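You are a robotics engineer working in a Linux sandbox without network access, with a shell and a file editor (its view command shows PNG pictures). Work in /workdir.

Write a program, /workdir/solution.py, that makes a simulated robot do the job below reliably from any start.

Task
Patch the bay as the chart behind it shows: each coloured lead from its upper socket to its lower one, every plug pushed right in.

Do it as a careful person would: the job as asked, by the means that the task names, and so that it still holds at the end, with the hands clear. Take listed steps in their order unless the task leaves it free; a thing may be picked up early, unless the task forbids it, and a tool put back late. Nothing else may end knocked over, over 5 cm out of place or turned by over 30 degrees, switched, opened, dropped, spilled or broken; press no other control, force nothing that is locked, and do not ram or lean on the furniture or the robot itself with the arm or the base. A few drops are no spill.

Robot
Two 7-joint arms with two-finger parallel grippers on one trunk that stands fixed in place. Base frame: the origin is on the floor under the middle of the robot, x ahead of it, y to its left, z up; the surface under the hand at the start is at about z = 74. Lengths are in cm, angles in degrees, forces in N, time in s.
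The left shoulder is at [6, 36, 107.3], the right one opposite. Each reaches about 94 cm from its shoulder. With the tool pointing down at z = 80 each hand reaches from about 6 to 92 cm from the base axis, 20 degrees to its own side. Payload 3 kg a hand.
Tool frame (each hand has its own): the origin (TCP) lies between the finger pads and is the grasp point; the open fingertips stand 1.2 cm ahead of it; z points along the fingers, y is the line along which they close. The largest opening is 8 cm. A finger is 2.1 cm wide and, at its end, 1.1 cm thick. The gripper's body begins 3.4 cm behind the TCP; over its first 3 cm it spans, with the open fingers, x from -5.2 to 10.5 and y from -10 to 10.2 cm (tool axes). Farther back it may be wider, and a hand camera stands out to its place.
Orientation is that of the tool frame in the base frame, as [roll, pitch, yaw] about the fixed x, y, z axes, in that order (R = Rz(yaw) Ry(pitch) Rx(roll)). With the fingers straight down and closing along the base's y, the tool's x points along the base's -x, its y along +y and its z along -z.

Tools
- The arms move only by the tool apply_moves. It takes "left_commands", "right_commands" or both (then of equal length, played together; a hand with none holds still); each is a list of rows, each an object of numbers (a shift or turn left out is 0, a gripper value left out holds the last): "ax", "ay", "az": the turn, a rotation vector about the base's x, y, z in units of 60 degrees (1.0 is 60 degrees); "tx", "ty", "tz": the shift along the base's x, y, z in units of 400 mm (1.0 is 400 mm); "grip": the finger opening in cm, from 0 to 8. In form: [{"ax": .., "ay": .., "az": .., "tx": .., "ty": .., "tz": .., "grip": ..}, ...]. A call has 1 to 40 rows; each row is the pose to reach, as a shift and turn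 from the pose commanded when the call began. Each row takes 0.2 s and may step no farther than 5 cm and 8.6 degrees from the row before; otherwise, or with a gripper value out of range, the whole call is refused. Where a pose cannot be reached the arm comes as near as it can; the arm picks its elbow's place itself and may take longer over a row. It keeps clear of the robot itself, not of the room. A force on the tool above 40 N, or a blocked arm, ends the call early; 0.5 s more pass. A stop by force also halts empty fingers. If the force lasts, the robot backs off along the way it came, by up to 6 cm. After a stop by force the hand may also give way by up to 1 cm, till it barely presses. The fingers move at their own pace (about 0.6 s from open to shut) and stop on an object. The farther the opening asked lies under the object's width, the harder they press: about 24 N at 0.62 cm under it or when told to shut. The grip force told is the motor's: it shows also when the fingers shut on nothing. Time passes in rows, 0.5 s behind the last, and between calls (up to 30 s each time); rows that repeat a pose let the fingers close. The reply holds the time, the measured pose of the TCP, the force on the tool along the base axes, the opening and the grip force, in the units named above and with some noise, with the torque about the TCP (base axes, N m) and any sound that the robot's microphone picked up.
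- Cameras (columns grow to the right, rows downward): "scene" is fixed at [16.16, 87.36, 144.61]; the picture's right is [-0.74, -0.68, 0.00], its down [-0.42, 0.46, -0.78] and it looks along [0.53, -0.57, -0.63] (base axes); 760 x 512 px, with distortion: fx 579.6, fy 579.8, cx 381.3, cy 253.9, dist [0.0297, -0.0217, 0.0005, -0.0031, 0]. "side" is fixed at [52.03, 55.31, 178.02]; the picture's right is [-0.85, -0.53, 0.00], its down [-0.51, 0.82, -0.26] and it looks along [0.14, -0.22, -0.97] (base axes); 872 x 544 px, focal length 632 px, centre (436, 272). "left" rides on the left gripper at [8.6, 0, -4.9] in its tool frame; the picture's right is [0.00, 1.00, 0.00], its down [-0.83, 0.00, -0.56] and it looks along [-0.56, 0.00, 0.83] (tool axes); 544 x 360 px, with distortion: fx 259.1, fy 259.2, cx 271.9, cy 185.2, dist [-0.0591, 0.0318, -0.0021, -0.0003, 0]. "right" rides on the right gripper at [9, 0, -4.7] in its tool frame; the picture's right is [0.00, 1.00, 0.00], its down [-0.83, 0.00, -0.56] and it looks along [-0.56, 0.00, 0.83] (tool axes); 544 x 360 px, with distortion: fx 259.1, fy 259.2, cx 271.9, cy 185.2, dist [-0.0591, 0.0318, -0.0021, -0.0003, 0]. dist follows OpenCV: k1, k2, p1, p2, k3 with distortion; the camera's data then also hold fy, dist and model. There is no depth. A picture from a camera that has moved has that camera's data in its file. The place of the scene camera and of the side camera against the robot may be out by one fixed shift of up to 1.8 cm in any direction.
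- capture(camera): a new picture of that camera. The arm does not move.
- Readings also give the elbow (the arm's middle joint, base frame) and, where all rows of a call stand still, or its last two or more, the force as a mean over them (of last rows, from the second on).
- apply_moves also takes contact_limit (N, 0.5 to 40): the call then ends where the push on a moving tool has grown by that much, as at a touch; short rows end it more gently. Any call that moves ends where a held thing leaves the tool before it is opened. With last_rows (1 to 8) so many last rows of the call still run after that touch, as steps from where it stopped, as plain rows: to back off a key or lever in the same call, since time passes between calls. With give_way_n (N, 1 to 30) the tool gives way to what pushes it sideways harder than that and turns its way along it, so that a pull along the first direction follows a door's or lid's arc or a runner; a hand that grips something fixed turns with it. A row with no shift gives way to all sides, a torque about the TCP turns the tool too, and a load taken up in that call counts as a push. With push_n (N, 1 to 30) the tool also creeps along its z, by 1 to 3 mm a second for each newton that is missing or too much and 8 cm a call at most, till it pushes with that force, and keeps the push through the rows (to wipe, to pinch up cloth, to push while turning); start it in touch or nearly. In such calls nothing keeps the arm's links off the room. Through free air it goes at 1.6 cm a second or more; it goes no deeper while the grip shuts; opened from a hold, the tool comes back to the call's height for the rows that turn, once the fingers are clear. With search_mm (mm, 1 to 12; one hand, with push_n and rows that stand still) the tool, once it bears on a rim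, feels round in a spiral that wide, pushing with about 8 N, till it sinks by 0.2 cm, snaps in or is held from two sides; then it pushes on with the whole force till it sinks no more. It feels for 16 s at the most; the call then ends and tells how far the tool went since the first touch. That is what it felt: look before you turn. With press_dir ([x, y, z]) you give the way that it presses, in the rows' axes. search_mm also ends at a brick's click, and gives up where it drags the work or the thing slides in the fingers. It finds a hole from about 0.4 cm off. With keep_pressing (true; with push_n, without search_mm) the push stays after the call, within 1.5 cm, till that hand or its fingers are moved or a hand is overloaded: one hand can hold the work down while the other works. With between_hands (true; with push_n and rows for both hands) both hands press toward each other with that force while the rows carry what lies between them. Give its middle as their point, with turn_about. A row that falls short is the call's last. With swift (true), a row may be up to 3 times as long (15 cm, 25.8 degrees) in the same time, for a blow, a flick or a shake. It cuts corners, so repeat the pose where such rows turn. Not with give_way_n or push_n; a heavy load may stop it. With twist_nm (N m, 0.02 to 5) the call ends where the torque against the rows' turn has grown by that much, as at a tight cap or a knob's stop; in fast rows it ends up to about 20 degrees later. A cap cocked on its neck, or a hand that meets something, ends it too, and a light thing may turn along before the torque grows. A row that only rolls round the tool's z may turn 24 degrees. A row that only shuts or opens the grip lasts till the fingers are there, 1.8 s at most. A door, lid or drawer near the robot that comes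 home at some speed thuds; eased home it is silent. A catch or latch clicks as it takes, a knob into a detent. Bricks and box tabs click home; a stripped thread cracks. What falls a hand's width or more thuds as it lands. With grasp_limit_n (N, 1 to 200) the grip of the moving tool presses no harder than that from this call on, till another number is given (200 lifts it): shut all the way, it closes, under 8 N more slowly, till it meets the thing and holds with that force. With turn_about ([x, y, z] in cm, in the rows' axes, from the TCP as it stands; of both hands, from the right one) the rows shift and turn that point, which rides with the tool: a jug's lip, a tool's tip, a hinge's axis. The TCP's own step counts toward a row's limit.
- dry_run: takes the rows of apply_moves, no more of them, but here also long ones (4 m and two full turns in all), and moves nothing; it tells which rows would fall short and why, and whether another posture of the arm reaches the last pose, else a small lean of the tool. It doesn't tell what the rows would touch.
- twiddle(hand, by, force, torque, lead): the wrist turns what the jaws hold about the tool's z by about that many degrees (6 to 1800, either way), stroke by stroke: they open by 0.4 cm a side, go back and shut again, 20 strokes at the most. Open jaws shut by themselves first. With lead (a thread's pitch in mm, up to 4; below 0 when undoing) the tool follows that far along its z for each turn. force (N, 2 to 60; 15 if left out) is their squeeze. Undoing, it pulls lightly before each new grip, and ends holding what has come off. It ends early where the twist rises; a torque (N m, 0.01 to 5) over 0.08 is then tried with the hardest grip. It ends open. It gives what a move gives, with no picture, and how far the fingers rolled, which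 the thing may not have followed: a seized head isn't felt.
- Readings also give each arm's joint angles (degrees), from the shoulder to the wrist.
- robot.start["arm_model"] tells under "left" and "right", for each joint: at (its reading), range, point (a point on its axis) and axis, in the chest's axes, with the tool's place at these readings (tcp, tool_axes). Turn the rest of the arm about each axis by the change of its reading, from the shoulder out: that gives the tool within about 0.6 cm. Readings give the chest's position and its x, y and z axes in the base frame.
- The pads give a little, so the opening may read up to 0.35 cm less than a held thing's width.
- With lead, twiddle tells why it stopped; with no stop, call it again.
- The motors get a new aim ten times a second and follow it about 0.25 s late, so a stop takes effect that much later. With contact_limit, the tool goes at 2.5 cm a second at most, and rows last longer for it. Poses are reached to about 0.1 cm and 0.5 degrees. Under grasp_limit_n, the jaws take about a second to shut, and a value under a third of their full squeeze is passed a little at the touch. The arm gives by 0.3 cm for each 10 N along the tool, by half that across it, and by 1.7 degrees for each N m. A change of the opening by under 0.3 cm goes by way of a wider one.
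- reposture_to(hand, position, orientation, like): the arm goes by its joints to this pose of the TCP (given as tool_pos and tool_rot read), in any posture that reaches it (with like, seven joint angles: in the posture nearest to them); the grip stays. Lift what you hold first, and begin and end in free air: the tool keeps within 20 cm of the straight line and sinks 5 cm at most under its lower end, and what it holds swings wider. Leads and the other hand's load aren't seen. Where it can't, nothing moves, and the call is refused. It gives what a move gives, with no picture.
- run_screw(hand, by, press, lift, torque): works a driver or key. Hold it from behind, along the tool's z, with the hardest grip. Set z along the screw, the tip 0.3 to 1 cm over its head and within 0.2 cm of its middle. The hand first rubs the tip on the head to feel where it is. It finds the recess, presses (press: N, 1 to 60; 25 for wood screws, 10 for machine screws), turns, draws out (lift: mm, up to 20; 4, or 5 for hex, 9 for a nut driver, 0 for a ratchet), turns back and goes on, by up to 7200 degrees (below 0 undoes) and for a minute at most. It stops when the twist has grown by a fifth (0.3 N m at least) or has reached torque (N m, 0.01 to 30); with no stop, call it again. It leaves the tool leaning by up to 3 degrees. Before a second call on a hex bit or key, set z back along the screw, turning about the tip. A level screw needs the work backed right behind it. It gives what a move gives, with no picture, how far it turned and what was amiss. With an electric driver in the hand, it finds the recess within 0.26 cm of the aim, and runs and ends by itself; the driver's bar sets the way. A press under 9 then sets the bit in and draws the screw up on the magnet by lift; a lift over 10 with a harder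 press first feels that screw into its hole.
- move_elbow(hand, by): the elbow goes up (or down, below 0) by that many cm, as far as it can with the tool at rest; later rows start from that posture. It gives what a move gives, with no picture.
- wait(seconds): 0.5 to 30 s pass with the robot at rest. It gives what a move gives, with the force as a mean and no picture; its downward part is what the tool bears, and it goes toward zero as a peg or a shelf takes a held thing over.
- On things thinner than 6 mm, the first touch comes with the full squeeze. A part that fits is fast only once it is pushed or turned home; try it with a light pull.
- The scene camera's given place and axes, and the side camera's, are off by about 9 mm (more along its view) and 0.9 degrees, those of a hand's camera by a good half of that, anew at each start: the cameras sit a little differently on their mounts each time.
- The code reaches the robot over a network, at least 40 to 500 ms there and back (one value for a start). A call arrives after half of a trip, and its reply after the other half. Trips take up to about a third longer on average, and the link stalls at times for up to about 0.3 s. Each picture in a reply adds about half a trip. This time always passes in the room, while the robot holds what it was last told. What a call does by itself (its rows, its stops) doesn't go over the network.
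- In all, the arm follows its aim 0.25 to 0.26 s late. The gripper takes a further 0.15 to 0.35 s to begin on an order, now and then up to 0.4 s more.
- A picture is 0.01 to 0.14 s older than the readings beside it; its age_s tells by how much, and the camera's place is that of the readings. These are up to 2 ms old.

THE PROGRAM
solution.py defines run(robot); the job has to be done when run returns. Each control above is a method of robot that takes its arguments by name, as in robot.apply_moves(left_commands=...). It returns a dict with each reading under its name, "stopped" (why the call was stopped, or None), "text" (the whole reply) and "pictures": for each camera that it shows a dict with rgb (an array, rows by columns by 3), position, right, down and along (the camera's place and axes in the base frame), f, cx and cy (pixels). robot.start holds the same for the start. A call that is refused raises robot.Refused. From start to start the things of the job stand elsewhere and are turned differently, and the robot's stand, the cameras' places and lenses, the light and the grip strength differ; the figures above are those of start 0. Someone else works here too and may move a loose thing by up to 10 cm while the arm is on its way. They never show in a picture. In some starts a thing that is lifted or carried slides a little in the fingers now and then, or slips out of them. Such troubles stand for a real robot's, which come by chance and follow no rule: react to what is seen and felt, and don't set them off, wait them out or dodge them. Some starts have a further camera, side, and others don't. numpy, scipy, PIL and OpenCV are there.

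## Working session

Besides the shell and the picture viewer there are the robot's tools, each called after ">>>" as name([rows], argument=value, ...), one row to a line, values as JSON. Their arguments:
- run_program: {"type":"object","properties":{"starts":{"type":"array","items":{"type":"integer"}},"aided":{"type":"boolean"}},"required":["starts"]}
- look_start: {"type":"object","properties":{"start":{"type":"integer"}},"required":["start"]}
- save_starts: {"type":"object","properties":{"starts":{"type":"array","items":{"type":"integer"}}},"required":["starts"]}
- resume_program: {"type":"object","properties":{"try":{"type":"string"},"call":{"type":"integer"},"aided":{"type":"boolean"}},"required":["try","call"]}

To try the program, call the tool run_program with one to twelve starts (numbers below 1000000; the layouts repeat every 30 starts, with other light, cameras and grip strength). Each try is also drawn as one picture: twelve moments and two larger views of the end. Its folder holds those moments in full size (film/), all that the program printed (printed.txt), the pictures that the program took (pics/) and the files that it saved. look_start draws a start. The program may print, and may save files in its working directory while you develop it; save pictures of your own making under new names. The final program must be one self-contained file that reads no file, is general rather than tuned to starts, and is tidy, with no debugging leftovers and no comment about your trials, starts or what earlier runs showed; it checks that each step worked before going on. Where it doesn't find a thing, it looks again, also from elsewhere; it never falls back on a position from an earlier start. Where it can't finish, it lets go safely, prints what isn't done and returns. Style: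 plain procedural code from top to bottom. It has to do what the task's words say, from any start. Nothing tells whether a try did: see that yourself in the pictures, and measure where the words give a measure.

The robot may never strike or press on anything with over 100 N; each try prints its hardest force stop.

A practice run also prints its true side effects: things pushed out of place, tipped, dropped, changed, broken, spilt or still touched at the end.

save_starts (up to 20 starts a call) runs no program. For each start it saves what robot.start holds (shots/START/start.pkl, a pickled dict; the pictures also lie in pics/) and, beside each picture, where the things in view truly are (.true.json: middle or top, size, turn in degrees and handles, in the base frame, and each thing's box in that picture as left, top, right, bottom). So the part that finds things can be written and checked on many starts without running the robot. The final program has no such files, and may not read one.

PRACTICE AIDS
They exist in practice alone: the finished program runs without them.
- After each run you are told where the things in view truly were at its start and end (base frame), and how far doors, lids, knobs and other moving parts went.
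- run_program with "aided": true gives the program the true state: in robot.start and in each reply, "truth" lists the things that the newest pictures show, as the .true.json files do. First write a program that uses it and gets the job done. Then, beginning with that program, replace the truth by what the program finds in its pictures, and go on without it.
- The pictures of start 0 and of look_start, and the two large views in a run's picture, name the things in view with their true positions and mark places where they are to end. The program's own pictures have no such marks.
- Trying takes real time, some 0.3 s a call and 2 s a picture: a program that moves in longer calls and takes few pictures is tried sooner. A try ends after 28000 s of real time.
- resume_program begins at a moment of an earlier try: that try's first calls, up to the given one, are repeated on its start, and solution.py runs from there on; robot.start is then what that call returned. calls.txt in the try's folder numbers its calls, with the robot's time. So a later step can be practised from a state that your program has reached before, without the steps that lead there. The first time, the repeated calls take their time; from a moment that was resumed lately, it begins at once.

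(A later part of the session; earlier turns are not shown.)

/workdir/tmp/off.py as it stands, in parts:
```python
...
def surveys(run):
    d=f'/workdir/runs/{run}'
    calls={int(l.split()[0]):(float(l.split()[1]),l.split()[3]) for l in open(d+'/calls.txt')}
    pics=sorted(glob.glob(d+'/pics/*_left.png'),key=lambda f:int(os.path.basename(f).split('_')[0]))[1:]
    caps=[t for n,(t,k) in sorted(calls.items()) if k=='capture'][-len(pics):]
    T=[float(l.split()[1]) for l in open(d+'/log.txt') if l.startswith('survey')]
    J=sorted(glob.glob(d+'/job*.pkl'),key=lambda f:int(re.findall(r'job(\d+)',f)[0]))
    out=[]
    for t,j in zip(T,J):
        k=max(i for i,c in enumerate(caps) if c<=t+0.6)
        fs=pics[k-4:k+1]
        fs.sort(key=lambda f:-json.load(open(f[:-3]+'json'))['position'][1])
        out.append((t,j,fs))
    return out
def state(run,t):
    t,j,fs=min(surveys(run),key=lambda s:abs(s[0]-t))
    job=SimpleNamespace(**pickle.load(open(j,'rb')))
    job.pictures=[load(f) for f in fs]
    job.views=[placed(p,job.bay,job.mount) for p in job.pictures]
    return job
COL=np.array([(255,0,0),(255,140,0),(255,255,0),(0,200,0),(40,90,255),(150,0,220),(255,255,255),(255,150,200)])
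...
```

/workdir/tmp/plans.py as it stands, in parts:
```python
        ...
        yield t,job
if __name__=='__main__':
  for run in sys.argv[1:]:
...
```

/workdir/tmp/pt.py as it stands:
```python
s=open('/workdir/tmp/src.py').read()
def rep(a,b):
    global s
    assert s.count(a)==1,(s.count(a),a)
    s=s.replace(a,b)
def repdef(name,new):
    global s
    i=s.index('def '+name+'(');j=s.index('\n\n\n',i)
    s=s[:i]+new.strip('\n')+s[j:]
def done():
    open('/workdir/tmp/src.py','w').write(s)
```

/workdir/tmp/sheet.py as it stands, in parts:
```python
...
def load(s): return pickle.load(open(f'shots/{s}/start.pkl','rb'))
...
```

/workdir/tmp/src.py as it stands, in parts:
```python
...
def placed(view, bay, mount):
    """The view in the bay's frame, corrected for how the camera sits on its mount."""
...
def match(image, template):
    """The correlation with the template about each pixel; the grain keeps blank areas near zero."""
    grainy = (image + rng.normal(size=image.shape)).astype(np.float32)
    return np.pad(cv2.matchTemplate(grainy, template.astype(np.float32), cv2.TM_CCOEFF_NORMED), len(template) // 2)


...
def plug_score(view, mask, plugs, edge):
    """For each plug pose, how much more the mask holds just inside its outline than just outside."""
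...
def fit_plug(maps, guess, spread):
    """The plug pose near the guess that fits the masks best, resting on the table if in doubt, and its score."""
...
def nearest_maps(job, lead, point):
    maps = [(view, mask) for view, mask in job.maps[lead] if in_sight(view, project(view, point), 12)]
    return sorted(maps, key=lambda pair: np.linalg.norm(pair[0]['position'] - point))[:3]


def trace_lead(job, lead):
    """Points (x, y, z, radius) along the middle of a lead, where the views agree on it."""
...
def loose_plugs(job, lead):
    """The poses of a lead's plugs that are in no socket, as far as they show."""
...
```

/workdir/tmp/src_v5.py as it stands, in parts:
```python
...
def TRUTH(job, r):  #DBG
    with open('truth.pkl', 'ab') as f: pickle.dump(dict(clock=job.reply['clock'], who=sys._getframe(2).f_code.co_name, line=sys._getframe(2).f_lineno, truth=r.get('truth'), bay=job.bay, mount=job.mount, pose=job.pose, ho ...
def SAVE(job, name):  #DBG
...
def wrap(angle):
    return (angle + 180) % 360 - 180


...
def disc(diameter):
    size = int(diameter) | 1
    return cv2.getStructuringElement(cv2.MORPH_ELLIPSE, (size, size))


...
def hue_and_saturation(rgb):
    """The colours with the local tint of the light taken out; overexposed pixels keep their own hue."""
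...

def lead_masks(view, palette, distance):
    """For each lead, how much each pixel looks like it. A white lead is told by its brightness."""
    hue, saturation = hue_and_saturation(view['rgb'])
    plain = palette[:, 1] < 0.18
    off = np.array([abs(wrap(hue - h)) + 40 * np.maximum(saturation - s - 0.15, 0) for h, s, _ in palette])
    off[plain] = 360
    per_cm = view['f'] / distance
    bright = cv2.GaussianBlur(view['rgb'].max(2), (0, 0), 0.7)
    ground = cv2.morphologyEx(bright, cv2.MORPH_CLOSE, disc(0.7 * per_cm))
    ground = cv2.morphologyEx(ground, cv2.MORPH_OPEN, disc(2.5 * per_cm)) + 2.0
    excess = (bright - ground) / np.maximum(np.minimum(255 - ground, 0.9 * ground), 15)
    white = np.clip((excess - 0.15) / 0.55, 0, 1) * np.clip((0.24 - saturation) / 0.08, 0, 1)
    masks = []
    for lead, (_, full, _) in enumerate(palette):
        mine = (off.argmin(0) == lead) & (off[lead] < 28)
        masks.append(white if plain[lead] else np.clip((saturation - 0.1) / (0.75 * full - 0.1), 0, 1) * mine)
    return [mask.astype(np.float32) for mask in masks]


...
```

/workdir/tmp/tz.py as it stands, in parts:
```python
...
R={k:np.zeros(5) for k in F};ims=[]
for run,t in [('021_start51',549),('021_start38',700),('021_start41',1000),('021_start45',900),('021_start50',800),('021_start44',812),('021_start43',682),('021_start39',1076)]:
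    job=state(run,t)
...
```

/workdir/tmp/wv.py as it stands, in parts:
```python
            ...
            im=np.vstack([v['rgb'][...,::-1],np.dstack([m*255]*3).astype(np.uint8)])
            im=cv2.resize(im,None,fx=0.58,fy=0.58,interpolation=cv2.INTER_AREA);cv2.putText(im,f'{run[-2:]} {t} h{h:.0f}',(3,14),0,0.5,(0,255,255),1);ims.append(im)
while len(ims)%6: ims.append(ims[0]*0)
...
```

View /workdir/tmp/v.png

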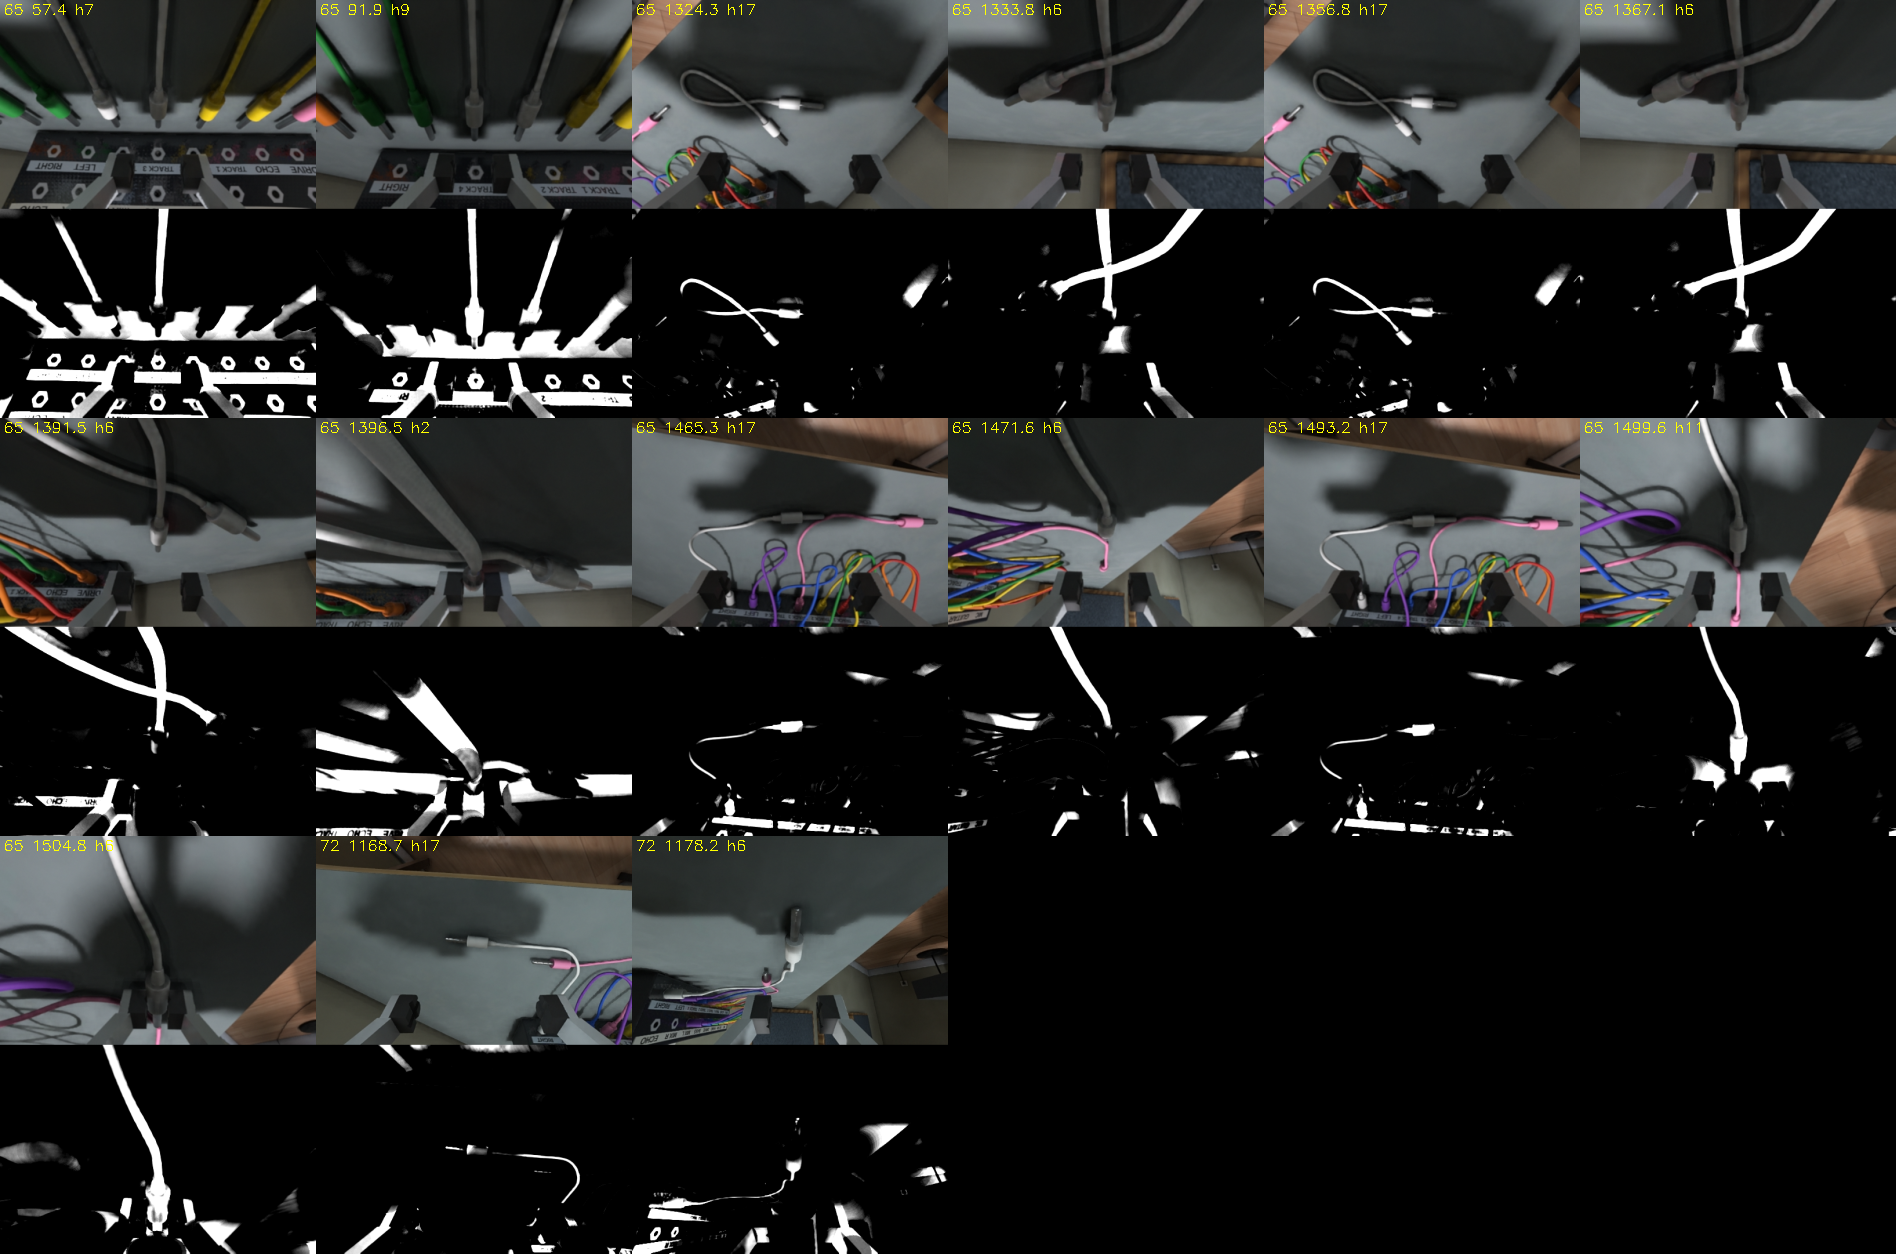

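```bash
cd /workdir/tmp; cat > wt.py <<'EOF'
from off import *
def pic(run,t):
    d=f'/workdir/runs/{run}'
    calls={int(l.split()[0]):(float(l.split()[1]),l.split()[3]) for l in open(d+'/calls.txt')}
    pics=sorted(glob.glob(d+'/pics/*_left.png'),key=lambda f:int(os.path.basename(f).split('_')[0]))[1:]
    caps=[t for n,(t,k) in sorted(calls.items()) if k=='capture'][-len(pics):]
    return load(pics[int(np.argmin(abs(np.array(caps)-t)))])
if __name__=='__main__':
  ims=[]
  for run,t in [('023_start65',57.4),('023_start65',1333.8),('023_start65',1471.6),('023_start72',1168.7),('023_start72',1178.2),('023_start72',1229),('023_start60',1103),('021_start39',468),('023_start80',1384),('023_start74',30)]:
    v=pic(run,t);rgb=v['rgb']
    L=np.log(cv2.GaussianBlur(rgb.astype(np.float32),(0,0),1.2)+6)
    w=L[...,0]-(L[...,1]+L[...,2])/2
    w=w-np.median(w[60:200,150:400])
    im=np.vstack([rgb[...,::-1],np.dstack([np.clip(60+w*1200,0,255)]*3).astype(np.uint8)])
    im=cv2.resize(im,None,fx=0.68,fy=0.68,interpolation=cv2.INTER_AREA);cv2.putText(im,f'{run[-2:]} {t}',(3,14),0,0.5,(0,255,255),1);ims.append(im)
  cv2.imwrite('v.png',np.vstack([np.hstack(ims[i:i+5]) for i in range(0,len(ims),5)]))
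EOF
python3 wt.py
```

```text
(no output)
```

View /workdir/tmp/v.png

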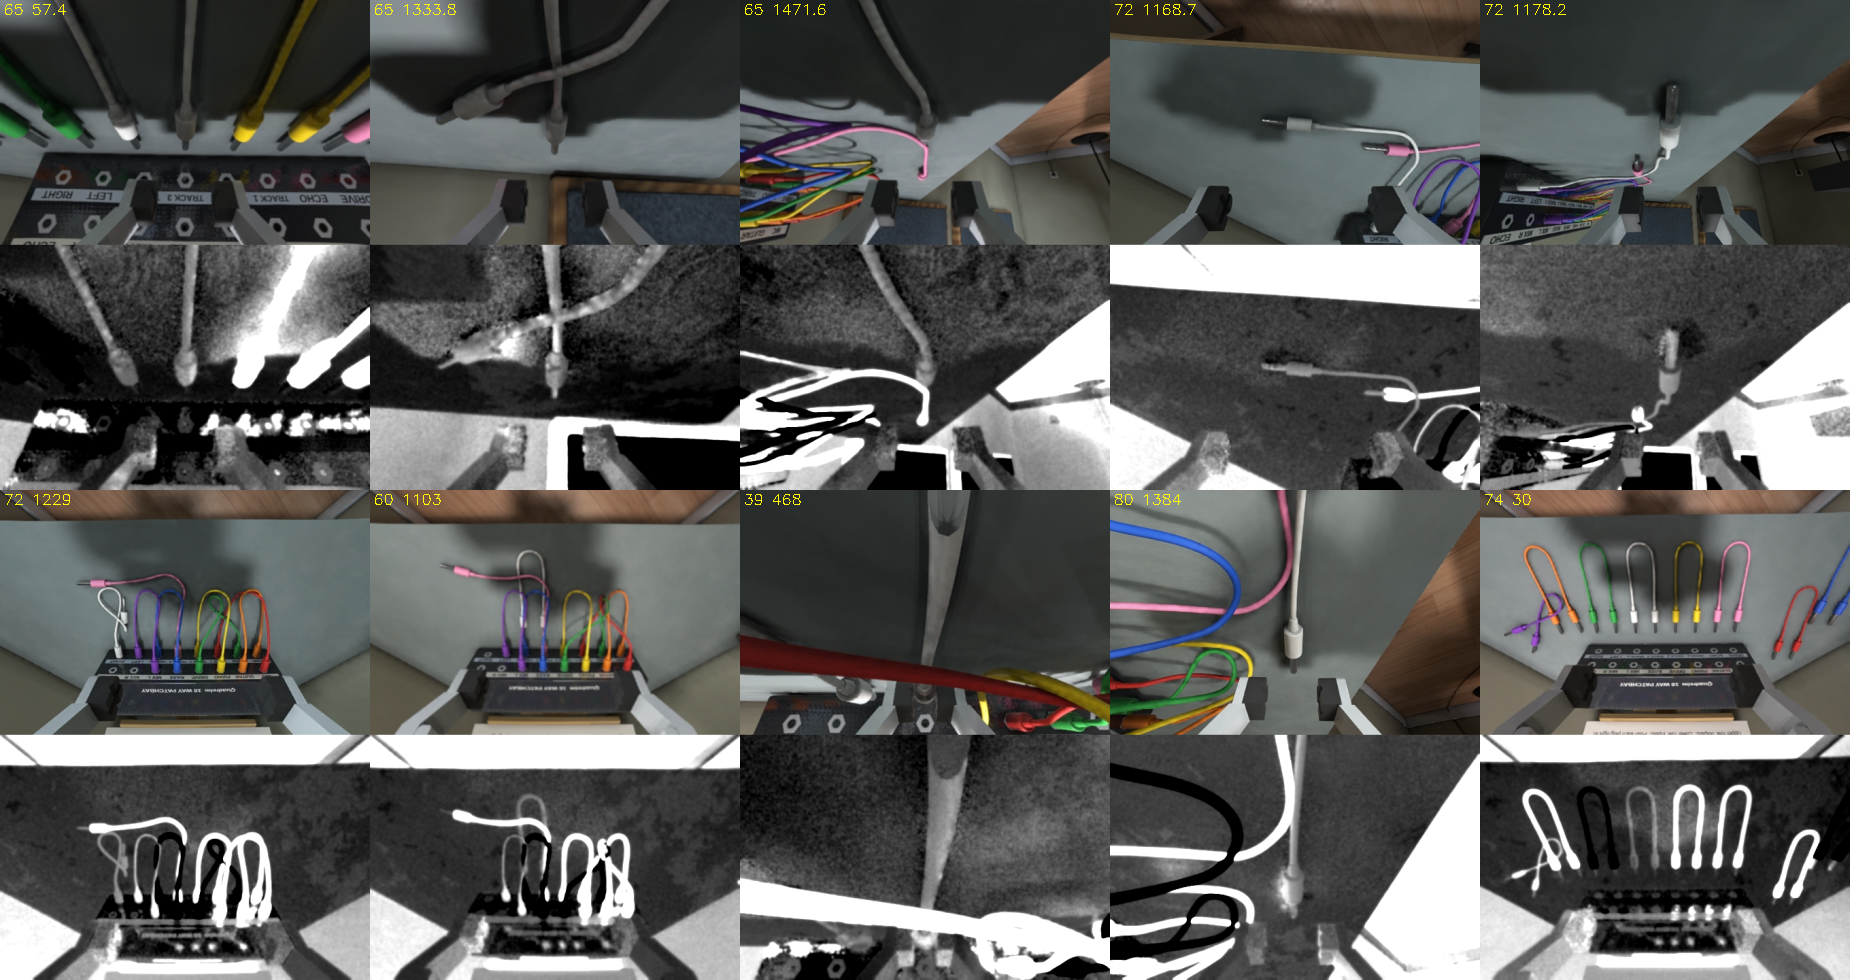

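```bash
cd /workdir/tmp; cat > p3.py <<'EOF'
from pt import *
repdef('lead_masks','''
def white_mask(rgb, saturation, per_cm):
    """How much each pixel looks like the white lead: it is brighter than the table about it, and less blue.

    Brightness alone would miss it, or mistake the table for it, along the edge of a shadow.
    """
    smooth = cv2.GaussianBlur(rgb.astype(np.float32), (0, 0), 0.7)
    bright = smooth.max(2)
    ground = cv2.morphologyEx(bright, cv2.MORPH_CLOSE, disc(0.7 * per_cm))
    ground = cv2.morphologyEx(ground, cv2.MORPH_OPEN, disc(2.5 * per_cm)) + 2
    brighter = np.clip(((bright - ground) / np.maximum(np.minimum(255 - ground, 0.9 * ground), 15) - 0.15) / 0.55, 0, 1)
    warmth = np.log(cv2.GaussianBlur(smooth, (0, 0), 0.05 * per_cm) + 6) @ (1, -0.5, -0.5)
    plain = (ndimage.maximum_filter(saturation, 5) < 0.2) & (bright < 246)
    weight = plain * (brighter < 0.3) + 1e-6
    about = [cv2.GaussianBlur(image, (0, 0), 1.2 * per_cm) for image in (warmth * weight, weight)]
    warmer = np.where(plain, np.clip((warmth - about[0] / about[1]) / 0.055, -0.3, 1.2), 0.7 * brighter)
    lit = np.clip((bright / (ndimage.minimum_filter(bright, int(2 * per_cm)) + 2) - 1.15) / 0.3, 0, 1)
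    return np.clip(0.5 * brighter + lit * warmer - 0.2, 0, 1) * np.clip((0.24 - saturation) / 0.08, 0, 1)


def lead_masks(view, palette, distance):
    """For each lead, how much each pixel looks like it."""
    hue, saturation = hue_and_saturation(view['rgb'])
    white = palette[:, 1] < 0.18
    off = np.array([abs(wrap(hue - h)) + 40 * np.maximum(saturation - s - 0.15, 0) for h, s, _ in palette])
    off[white] = 360
    masks = []
    for lead, (_, full, _) in enumerate(palette):
        if white[lead]:
            masks.append(white_mask(view['rgb'], saturation, view['f'] / distance))
        else:
            mine = (off.argmin(0) == lead) & (off[lead] < 28)
            masks.append(np.clip((saturation - 0.1) / (0.75 * full - 0.1), 0, 1) * mine)
    return [mask.astype(np.float32) for mask in masks]
''')
done()
EOF
python3 p3.py; cat > wt2.py <<'EOF'
from wt import *
import importlib.util
spec=importlib.util.spec_from_file_location('old','/workdir/tmp/src_v5.py');old=importlib.util.module_from_spec(spec);spec.loader.exec_module(old);old.LOG=lambda *a:None
if __name__=='__main__':
  ims=[]
  for run,t in [('023_start65',57.4),('023_start65',1333.8),('023_start65',1471.6),('023_start72',1168.7),('023_start72',1178.2),('023_start72',1229),('023_start60',1103),('021_start39',1296),('023_start80',1384),('023_start74',30)]:
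    v=pic(run,t);rgb=v['rgb'];job=state(run,t);h=v['position'][2]-74;d=12 if h<14 else 19 if h<24 else 33
    ms=[f(v,job.palette,d)[6] for f in (old.lead_masks,lead_masks)]
    im=np.vstack([rgb[...,::-1]]+[np.dstack([m*255]*3).astype(np.uint8) for m in ms])
    im=cv2.resize(im,None,fx=0.68,fy=0.68,interpolation=cv2.INTER_AREA);cv2.putText(im,f'{run[-2:]} {t}',(3,14),0,0.5,(0,255,255),1);ims.append(im)
  cv2.imwrite('v.png',np.vstack([np.hstack(ims[i:i+5]) for i in range(0,len(ims),5)]))
EOF
python3 wt2.py
```

```text
(no output)
```

View /workdir/tmp/v.png

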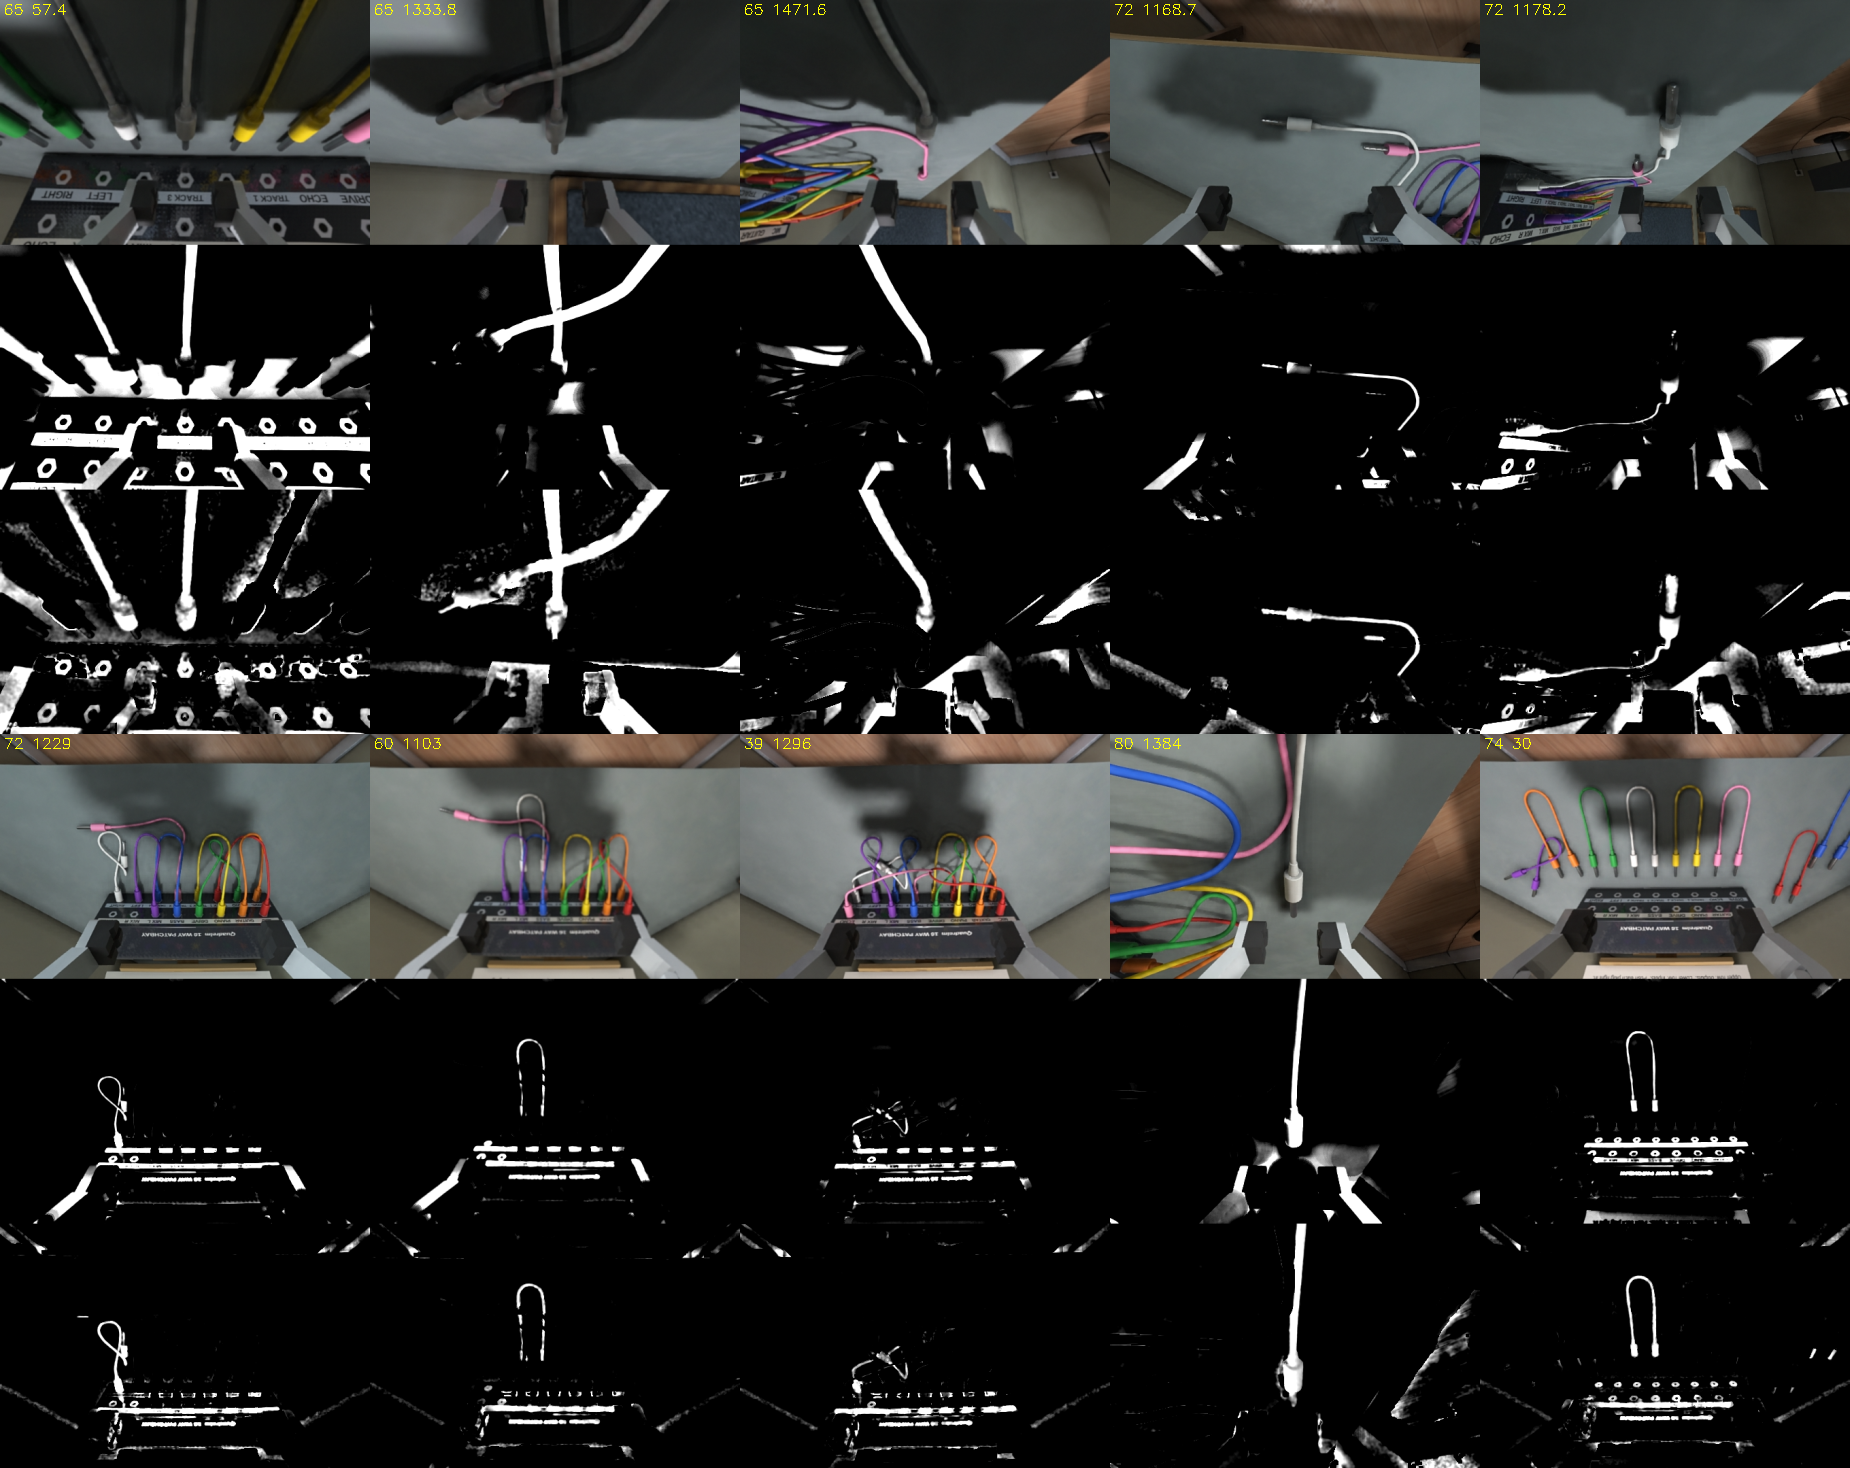

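```bash
cd /workdir/tmp; cat > we.py <<'EOF'
# white grasps: survey fit and close fit with old and new masks
from wt2 import *
def allpics(run):
    d=f'/workdir/runs/{run}'
    calls={int(l.split()[0]):(float(l.split()[1]),l.split()[3]) for l in open(d+'/calls.txt')}
    pics=sorted(glob.glob(d+'/pics/*_left.png'),key=lambda f:int(os.path.basename(f).split('_')[0]))[1:]
    return list(zip([t for n,(t,k) in sorted(calls.items()) if k=='capture'][-len(pics):],pics))
def cases(runs,lead=6):
    for run in runs:
        t=None;P=allpics(run)
        for l in open(f'/workdir/runs/{run}/log.txt'):
            if l.startswith('STEP'): p=l.split();t=float(p[1]) if int(p[5])==lead and p[-1]=='[]' else None;last=float(p[1])
            m=re.match(r'  (\d+\.\d) ',l)
            if m:last=float(m.group(1))
            if t and l.startswith('  close ['):
                v=[float(x) for x in re.findall(r'-?\d+\.?\d*',l)]
                yield run,t,np.array(v[:5]),[f for c,f in P if t+0.6<c<=last+0.6]
if __name__=='__main__':
  for run,t,used,fs in cases(sys.argv[1:]):
    job=state(run,t);out=f'{run[-2:]} {t:5.0f}'
    for mod in (old,src):
        ms=[mod.lead_masks(v,job.palette,33)[6] for v in job.views]
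        job.maps={6:list(zip(job.views,ms))};job.traces={6:src.trace_lead(job,6)}
        plugs=src.loose_plugs(job,6)
        near=[p for p in plugs if np.linalg.norm(p[:2]-used[:2])<1.5]
        if not near: out+=f' | {len(plugs)} none'+' '*52;continue
        p=near[0];maps=nearest_maps(job,6,p[:3]);s0=np.mean([plug_score(v,m,p[None],0.2)[0] for v,m in maps])
        vs=[placed(load(f),job.bay,job.mount) for f in fs]
        cl=[(v,mod.lead_masks(v,job.palette,12 if v is vs[-1] else 19)[6]) for v in vs]
        q,_=fit_plug(cl+maps[:2],p,(0.15,0.15,0.15,3,4))
        out+=f' | {len(plugs)} {p[0]:6.2f} {p[1]:6.2f} {p[2]:.2f} {p[3]:4.0f} {p[4]:3.0f} s{s0:.2f} d{np.linalg.norm(q[:3]-p[:3]):.2f} z{q[2]:.2f} {q[4]:3.0f} c{plug_score(*cl[-1],q[None],0.2)[0]:.2f} r{np.median(job.traces[6][:,3]):.2f}'
    print(out,flush=True)
EOF
(python3 we.py $(cd ../runs; ls -d 021_*) > we1.txt &  python3 we.py $(cd ../runs; ls -d 023_*) > we2.txt; wait); cat we1.txt we2.txt
```

```text
36   715 | 2  -7.66  -6.51 0.69   -1   0 s0.77 d0.03 z0.69   0 c0.70 r0.11 | 2  -7.56  -6.41 0.70   -0  -0 s0.83 d0.04 z0.71  -0 c0.94 r0.11
36  1159 | 1 -18.47  -0.02 1.24  104  26 s0.86 d0.48 z0.78  -1 c0.95 r0.11 | 1 -18.40   0.05 0.74  103   0 s0.69 d0.08 z0.78  -2 c0.81 r0.11
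38   154 | 2  -8.78  -1.70 0.84   -6   1 s0.86 d0.12 z0.72  -1 c0.73 r0.11 | 2  -8.71  -1.61 0.82   -5  -0 s0.90 d0.04 z0.78   0 c0.91 r0.12
38   367 | 1 -18.64 -29.33 1.05  -97 -12 s0.89 d0.28 z0.78   2 c0.65 r0.12 | 1 -18.55 -29.38 0.92  -98  -8 s0.88 d0.17 z0.75   1 c0.87 r0.12
39   446 | 1  -7.60  -2.17 0.73    1   0 s0.65 d0.05 z0.69   0 c0.32 r0.11 | 2  -7.54  -2.16 0.71    0  -0 s0.77 d0.07 z0.76  -3 c0.89 r0.12
40   752 | 1  -7.48  -6.55 0.70   -0   0 s0.81 d0.03 z0.71   0 c0.84 r0.11 | 1  -7.41  -6.48 0.70    1   0 s0.88 d0.08 z0.77   1 c0.92 r0.13
40  1134 | 1 -17.77  -0.05 1.06  105  16 s0.91 d0.36 z0.72   0 c0.60 r0.11 | 1 -17.77   0.08 0.91  104   1 s0.80 d0.03 z0.89  -3 c0.88 r0.12
41   718 | 1  -7.49  -6.50 0.72   -0  -0 s0.64 d0.11 z0.70  -2 c0.55 r0.10 | 2  -7.39  -6.45 0.71    0  -0 s0.86 d0.03 z0.74  -2 c0.77 r0.11
41  1094 | 1 -18.86  -0.40 0.74   96  -0 s0.82 d0.05 z0.69  -0 c0.84 r0.11 | 1 -18.82  -0.41 0.87   96  -0 s0.84 d0.03 z0.88  -0 c0.85 r0.11
42   866 | 1  -7.52  -6.53 0.72   -0  -1 s0.76 d0.05 z0.69  -0 c0.64 r0.11 | 1  -7.45  -6.46 0.76    1  -0 s0.89 d0.03 z0.76  -2 c0.91 r0.11
42  1375 | 1 -16.94   1.75 0.84   95  -0 s0.85 d0.06 z0.80   0 c0.79 r0.11 | 1 -16.85   1.68 0.95   95  -0 s0.80 d0.10 z0.85  -2 c0.89 r0.11
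43  1034 | 1  -7.49  -6.47 0.75   -1  -0 s0.68 d0.01 z0.74  -2 c0.58 r0.11 | 2  -7.38  -6.42 0.72   -1  -1 s0.82 d0.05 z0.67  -0 c0.81 r0.11
43  1409 | 1 -18.71  -0.16 0.72   97  -0 s0.86 d0.03 z0.75  -1 c0.74 r0.11 | 1 -18.65  -0.13 0.87   99   8 s0.80 d0.14 z0.75   0 c0.68 r0.12
44  1039 | 1  -7.49  -6.56 0.66    0  -0 s0.77 d0.02 z0.68  -0 c0.73 r0.12 | 2  -7.43  -6.47 0.70   -2   0 s0.67 d0.04 z0.73  -1 c0.88 r0.12
44  1498 | 1 -17.51  -0.35 0.91   99   9 s0.86 d0.22 z0.72   0 c0.75 r0.11 | 1 -17.54  -0.30 0.98  104  10 s0.66 d0.17 z0.84  -0 c0.80 r0.11
44  1543 | 1 -21.35  -4.55 0.74  110  -0 s0.82 d0.13 z0.87  -1 c0.73 r0.11 | 1 -21.17  -4.52 0.90  111   7 s0.67 d0.10 z0.94   0 c0.90 r0.11
45   778 | 2  -8.66  -6.40 0.73   -8  -0 s0.71 d0.06 z0.70  -1 c0.62 r0.11 | 2  -8.55  -6.36 0.72   -8  -1 s0.86 d0.02 z0.71  -0 c0.87 r0.11
45  1211 | 1 -16.41   2.10 0.71   91  -0 s0.84 d0.13 z0.83  -3 c0.79 r0.11 | 1 -16.34   2.07 0.71   91  -0 s0.79 d0.12 z0.82  -1 c0.83 r0.12
46   769 | 1  -7.56  -6.53 0.68   -0  -0 s0.73 d0.05 z0.71  -0 c0.73 r0.11 | 2  -7.54  -6.47 0.73    0   0 s0.92 d0.03 z0.74  -0 c0.92 r0.15
46  1176 | 1 -17.90   0.23 0.70  102  -0 s0.83 d0.11 z0.81   1 c0.93 r0.11 | 1 -17.88   0.32 0.70  100  -0 s0.86 d0.16 z0.83  -1 c0.90 r0.17
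50   800 | 2  -7.48  -6.59 0.66    0   0 s0.76 d0.03 z0.68  -0 c0.75 r0.12 | 2  -7.44  -6.52 0.69    0  -0 s0.83 d0.08 z0.76  -1 c0.90 r0.12
50  1356 | 1 -21.51  -9.13 0.95  107 -10 s0.89 d0.11 z0.83   0 c0.67 r0.11 | 1 -21.40  -9.05 0.83  109  -0 s0.81 d0.02 z0.81  -0 c0.91 r0.16
51   760 | 2  -7.55  -6.54 0.69    0  -0 s0.75 d0.01 z0.68  -0 c0.72 r0.11 | 2  -7.51  -6.49 0.72    0  -0 s0.92 d0.03 z0.74  -0 c0.92 r0.12
51  1162 | 1 -19.31   1.41 0.83   98   0 s0.85 d0.10 z0.74   0 c0.73 r0.11 | 1 -19.21   1.41 0.94   98   0 s0.88 d0.09 z0.85  -0 c0.89 r0.12
60  1193 | 2 -16.02 -33.25 0.87 -104  -9 s0.83 d0.02 z0.86  -4 c0.54 r0.12 | 2 -15.99 -33.29 0.85 -104  -8 s0.87 d0.05 z0.90  -7 c0.91 r0.14
60  1286 | 1 -19.03   0.09 0.72   98  -1 s0.80 d0.04 z0.74   0 c0.88 r0.11 | 1 -18.97   0.05 0.93   97   8 s0.79 d0.15 z0.86   2 c0.92 r0.12
62   596 | 2  -7.52  -6.50 0.69   -0  -0 s0.55 d0.04 z0.72  -3 c0.47 r0.05 | 2  -7.45  -6.47 0.67    0  -0 s0.83 d0.05 z0.72  -1 c0.78 r0.12
62  1391 | 1 -17.15  -0.23 1.15   96  21 s0.91 d0.33 z0.82  -3 c0.82 r0.11 | 1 -17.06  -0.18 0.93   94  -1 s0.86 d0.09 z0.85   0 c0.86 r0.12Traceback (most recent call last):
  File "/workdir/tmp/we.py", line 23, in <module>
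    job.maps={6:list(zip(job.views,ms))};job.traces={6:src.trace_lead(job,6)}
                                                       ~~~~~~~~~~~~~~^^^^^^^
  File "/workdir/tmp/src.py", line 541, in trace_lead
    points = points[on_map(job, job.table, points[:, :3]) & (beside_bay(points) > 1.6 + 0.3 * points[:, 2])]
                    ~~~~~~^^^^^^^^^^^^^^^^^^^^^^^^^^^^^^^
  File "/workdir/tmp/src.py", line 410, in on_map
    cells = ((to_map(job, points)[..., :2] - MAP_CORNER) / CELL).round().astype(int)
              ~~~~~~^^^^^^^^^^^^^
  File "/workdir/tmp/src.py", line 406, in to_map
    return (in_room - job.mapped_from[:3]) @ about_z(job.mapped_from[3]).as_matrix()
                      ^^^^^^^^^^^^^^^
AttributeError: 'types.SimpleNamespace' object has no attribute 'mapped_from'
```

```bash
cd /workdir/tmp; sed -i 's/^    return job$/    if job.table is None: map_room(job)\n    return job/' off.py; cat > we3.py <<'EOF'
from we import *
import inspect
code=inspect.getsource(src.white_mask)
V={'a':code,
 'b':code.replace('/ 0.055, -0.3, 1.2), 0.7 * brighter','/ 0.07, -0.3, 1.3), 0.75 * brighter').replace('warmer - 0.2','warmer - 0.25'),
 'c':code.replace('/ 0.055, -0.3, 1.2), 0.7 * brighter','/ 0.06, -0.3, 1.4), 0.9 * brighter').replace('warmer - 0.2','warmer - 0.4'),
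 'd':code.replace('/ 0.055, -0.3, 1.2), 0.7 * brighter','/ 0.07, -0.3, 1.3), 0.6 * brighter').replace('0.5 * brighter + lit * warmer - 0.2','0.7 * brighter + lit * warmer - 0.3').replace('0.05 * per_cm','0.03 * per_cm')}
F={}
for k,c in V.items():
    g=dict(vars(src));exec(c,g);F[k]=g['white_mask']
F['old']=None
R=[]
for run,t,used,fs in cases(sys.argv[2:]):
    job=state(run,t);vs=[placed(load(f),job.bay,job.mount) for f in fs]
    S=[hue_and_saturation(v['rgb'])[1] for v in job.views+vs];r={}
    for k,f in F.items():
        D=[33]*5+[19]*(len(vs)-1)+[12]
        M=[(v,f(v['rgb'],s,v['f']/d).astype(np.float32) if f else old.lead_masks(v,job.palette,d)[6]) for v,s,d in zip(job.views+vs,S,D)]
        job.maps={6:M[:5]};maps=nearest_maps(job,6,used[:3])
        p,s0=fit_plug(maps,used,(0.35,0.35,0.35,12,8))
        q,_=fit_plug(M[5:]+maps[:2],p,(0.15,0.15,0.15,3,4))
        r[k]=np.r_[p,s0,q,plug_score(*M[-1],q[None],0.2)[0]]
    R.append((run,t,r))
pickle.dump(R,open(sys.argv[1],'wb'))
EOF
(python3 we3.py w1.pkl $(cd ../runs; ls -d 021_*) &  python3 we3.py w2.pkl $(cd ../runs; ls -d 023_*); wait); cat > we4.py <<'EOF'
import pickle,numpy as np
np.set_printoptions(precision=2,suppress=True,linewidth=200)
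R=pickle.load(open('w1.pkl','rb'))+pickle.load(open('w2.pkl','rb'))
for k in R[0][2]:
    A=np.array([r[k] for _,_,r in R]);first=(abs(A[:,0]+7.5)<0.3)&(abs(A[:,3])<3);far=A[:,0]<-15
    print(k,'survey s',np.percentile(A[:,5],[0,10,50]),'pitch>8',(abs(A[:,4])>8).sum(),'close s',np.percentile(A[:,11],[0,10,50]),'first x,z',np.median(A[first][:,[6,8]],0),A[first][:,[6,8]].std(0),'far z',np.percentile(A[far,8],[10,50,90]),len(A))
EOF
python3 we4.py; grep -h "close \[" ../runs/023*/log.txt | python3 -c "
import sys,re,numpy as np
A=np.array([[float(x) for x in re.findall(r'-?\d+\.?\d*',l)] for l in sys.stdin])
f=(abs(A[:,0]+7.5)<0.3)&(abs(A[:,3])<3)&(A[:,1]>0);print(np.median(A[f][:,[0,2]],0),A[f][:,[0,2]].std(0),np.percentile(A[A[:,0]<-15,2],[10,50,90]))"
```

```text
a survey s [0.66 0.7  0.84] pitch>8 7 close s [0.68 0.75 0.86] first x,z [-7.45  0.74] [0.05 0.04] far z [0.75 0.84 0.94] 56
b survey s [0.57 0.62 0.73] pitch>8 4 close s [0.5  0.7  0.82] first x,z [-7.48  0.74] [0.06 0.02] far z [0.74 0.8  0.88] 56
c survey s [0.52 0.57 0.69] pitch>8 6 close s [0.49 0.66 0.82] first x,z [-7.48  0.74] [0.06 0.03] far z [0.72 0.8  0.9 ] 56
d survey s [0.66 0.69 0.8 ] pitch>8 6 close s [0.5  0.69 0.85] first x,z [-7.48  0.73] [0.05 0.03] far z [0.74 0.8  0.89] 56
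old survey s [0.55 0.65 0.78] pitch>8 10 close s [0.12 0.33 0.73] first x,z [-7.54  0.69] [0.06 0.02] far z [0.72 0.79 0.88] 56
[-7.54  0.7 ] [0.04326662 0.02562499] [0.7   0.74  0.822]
```

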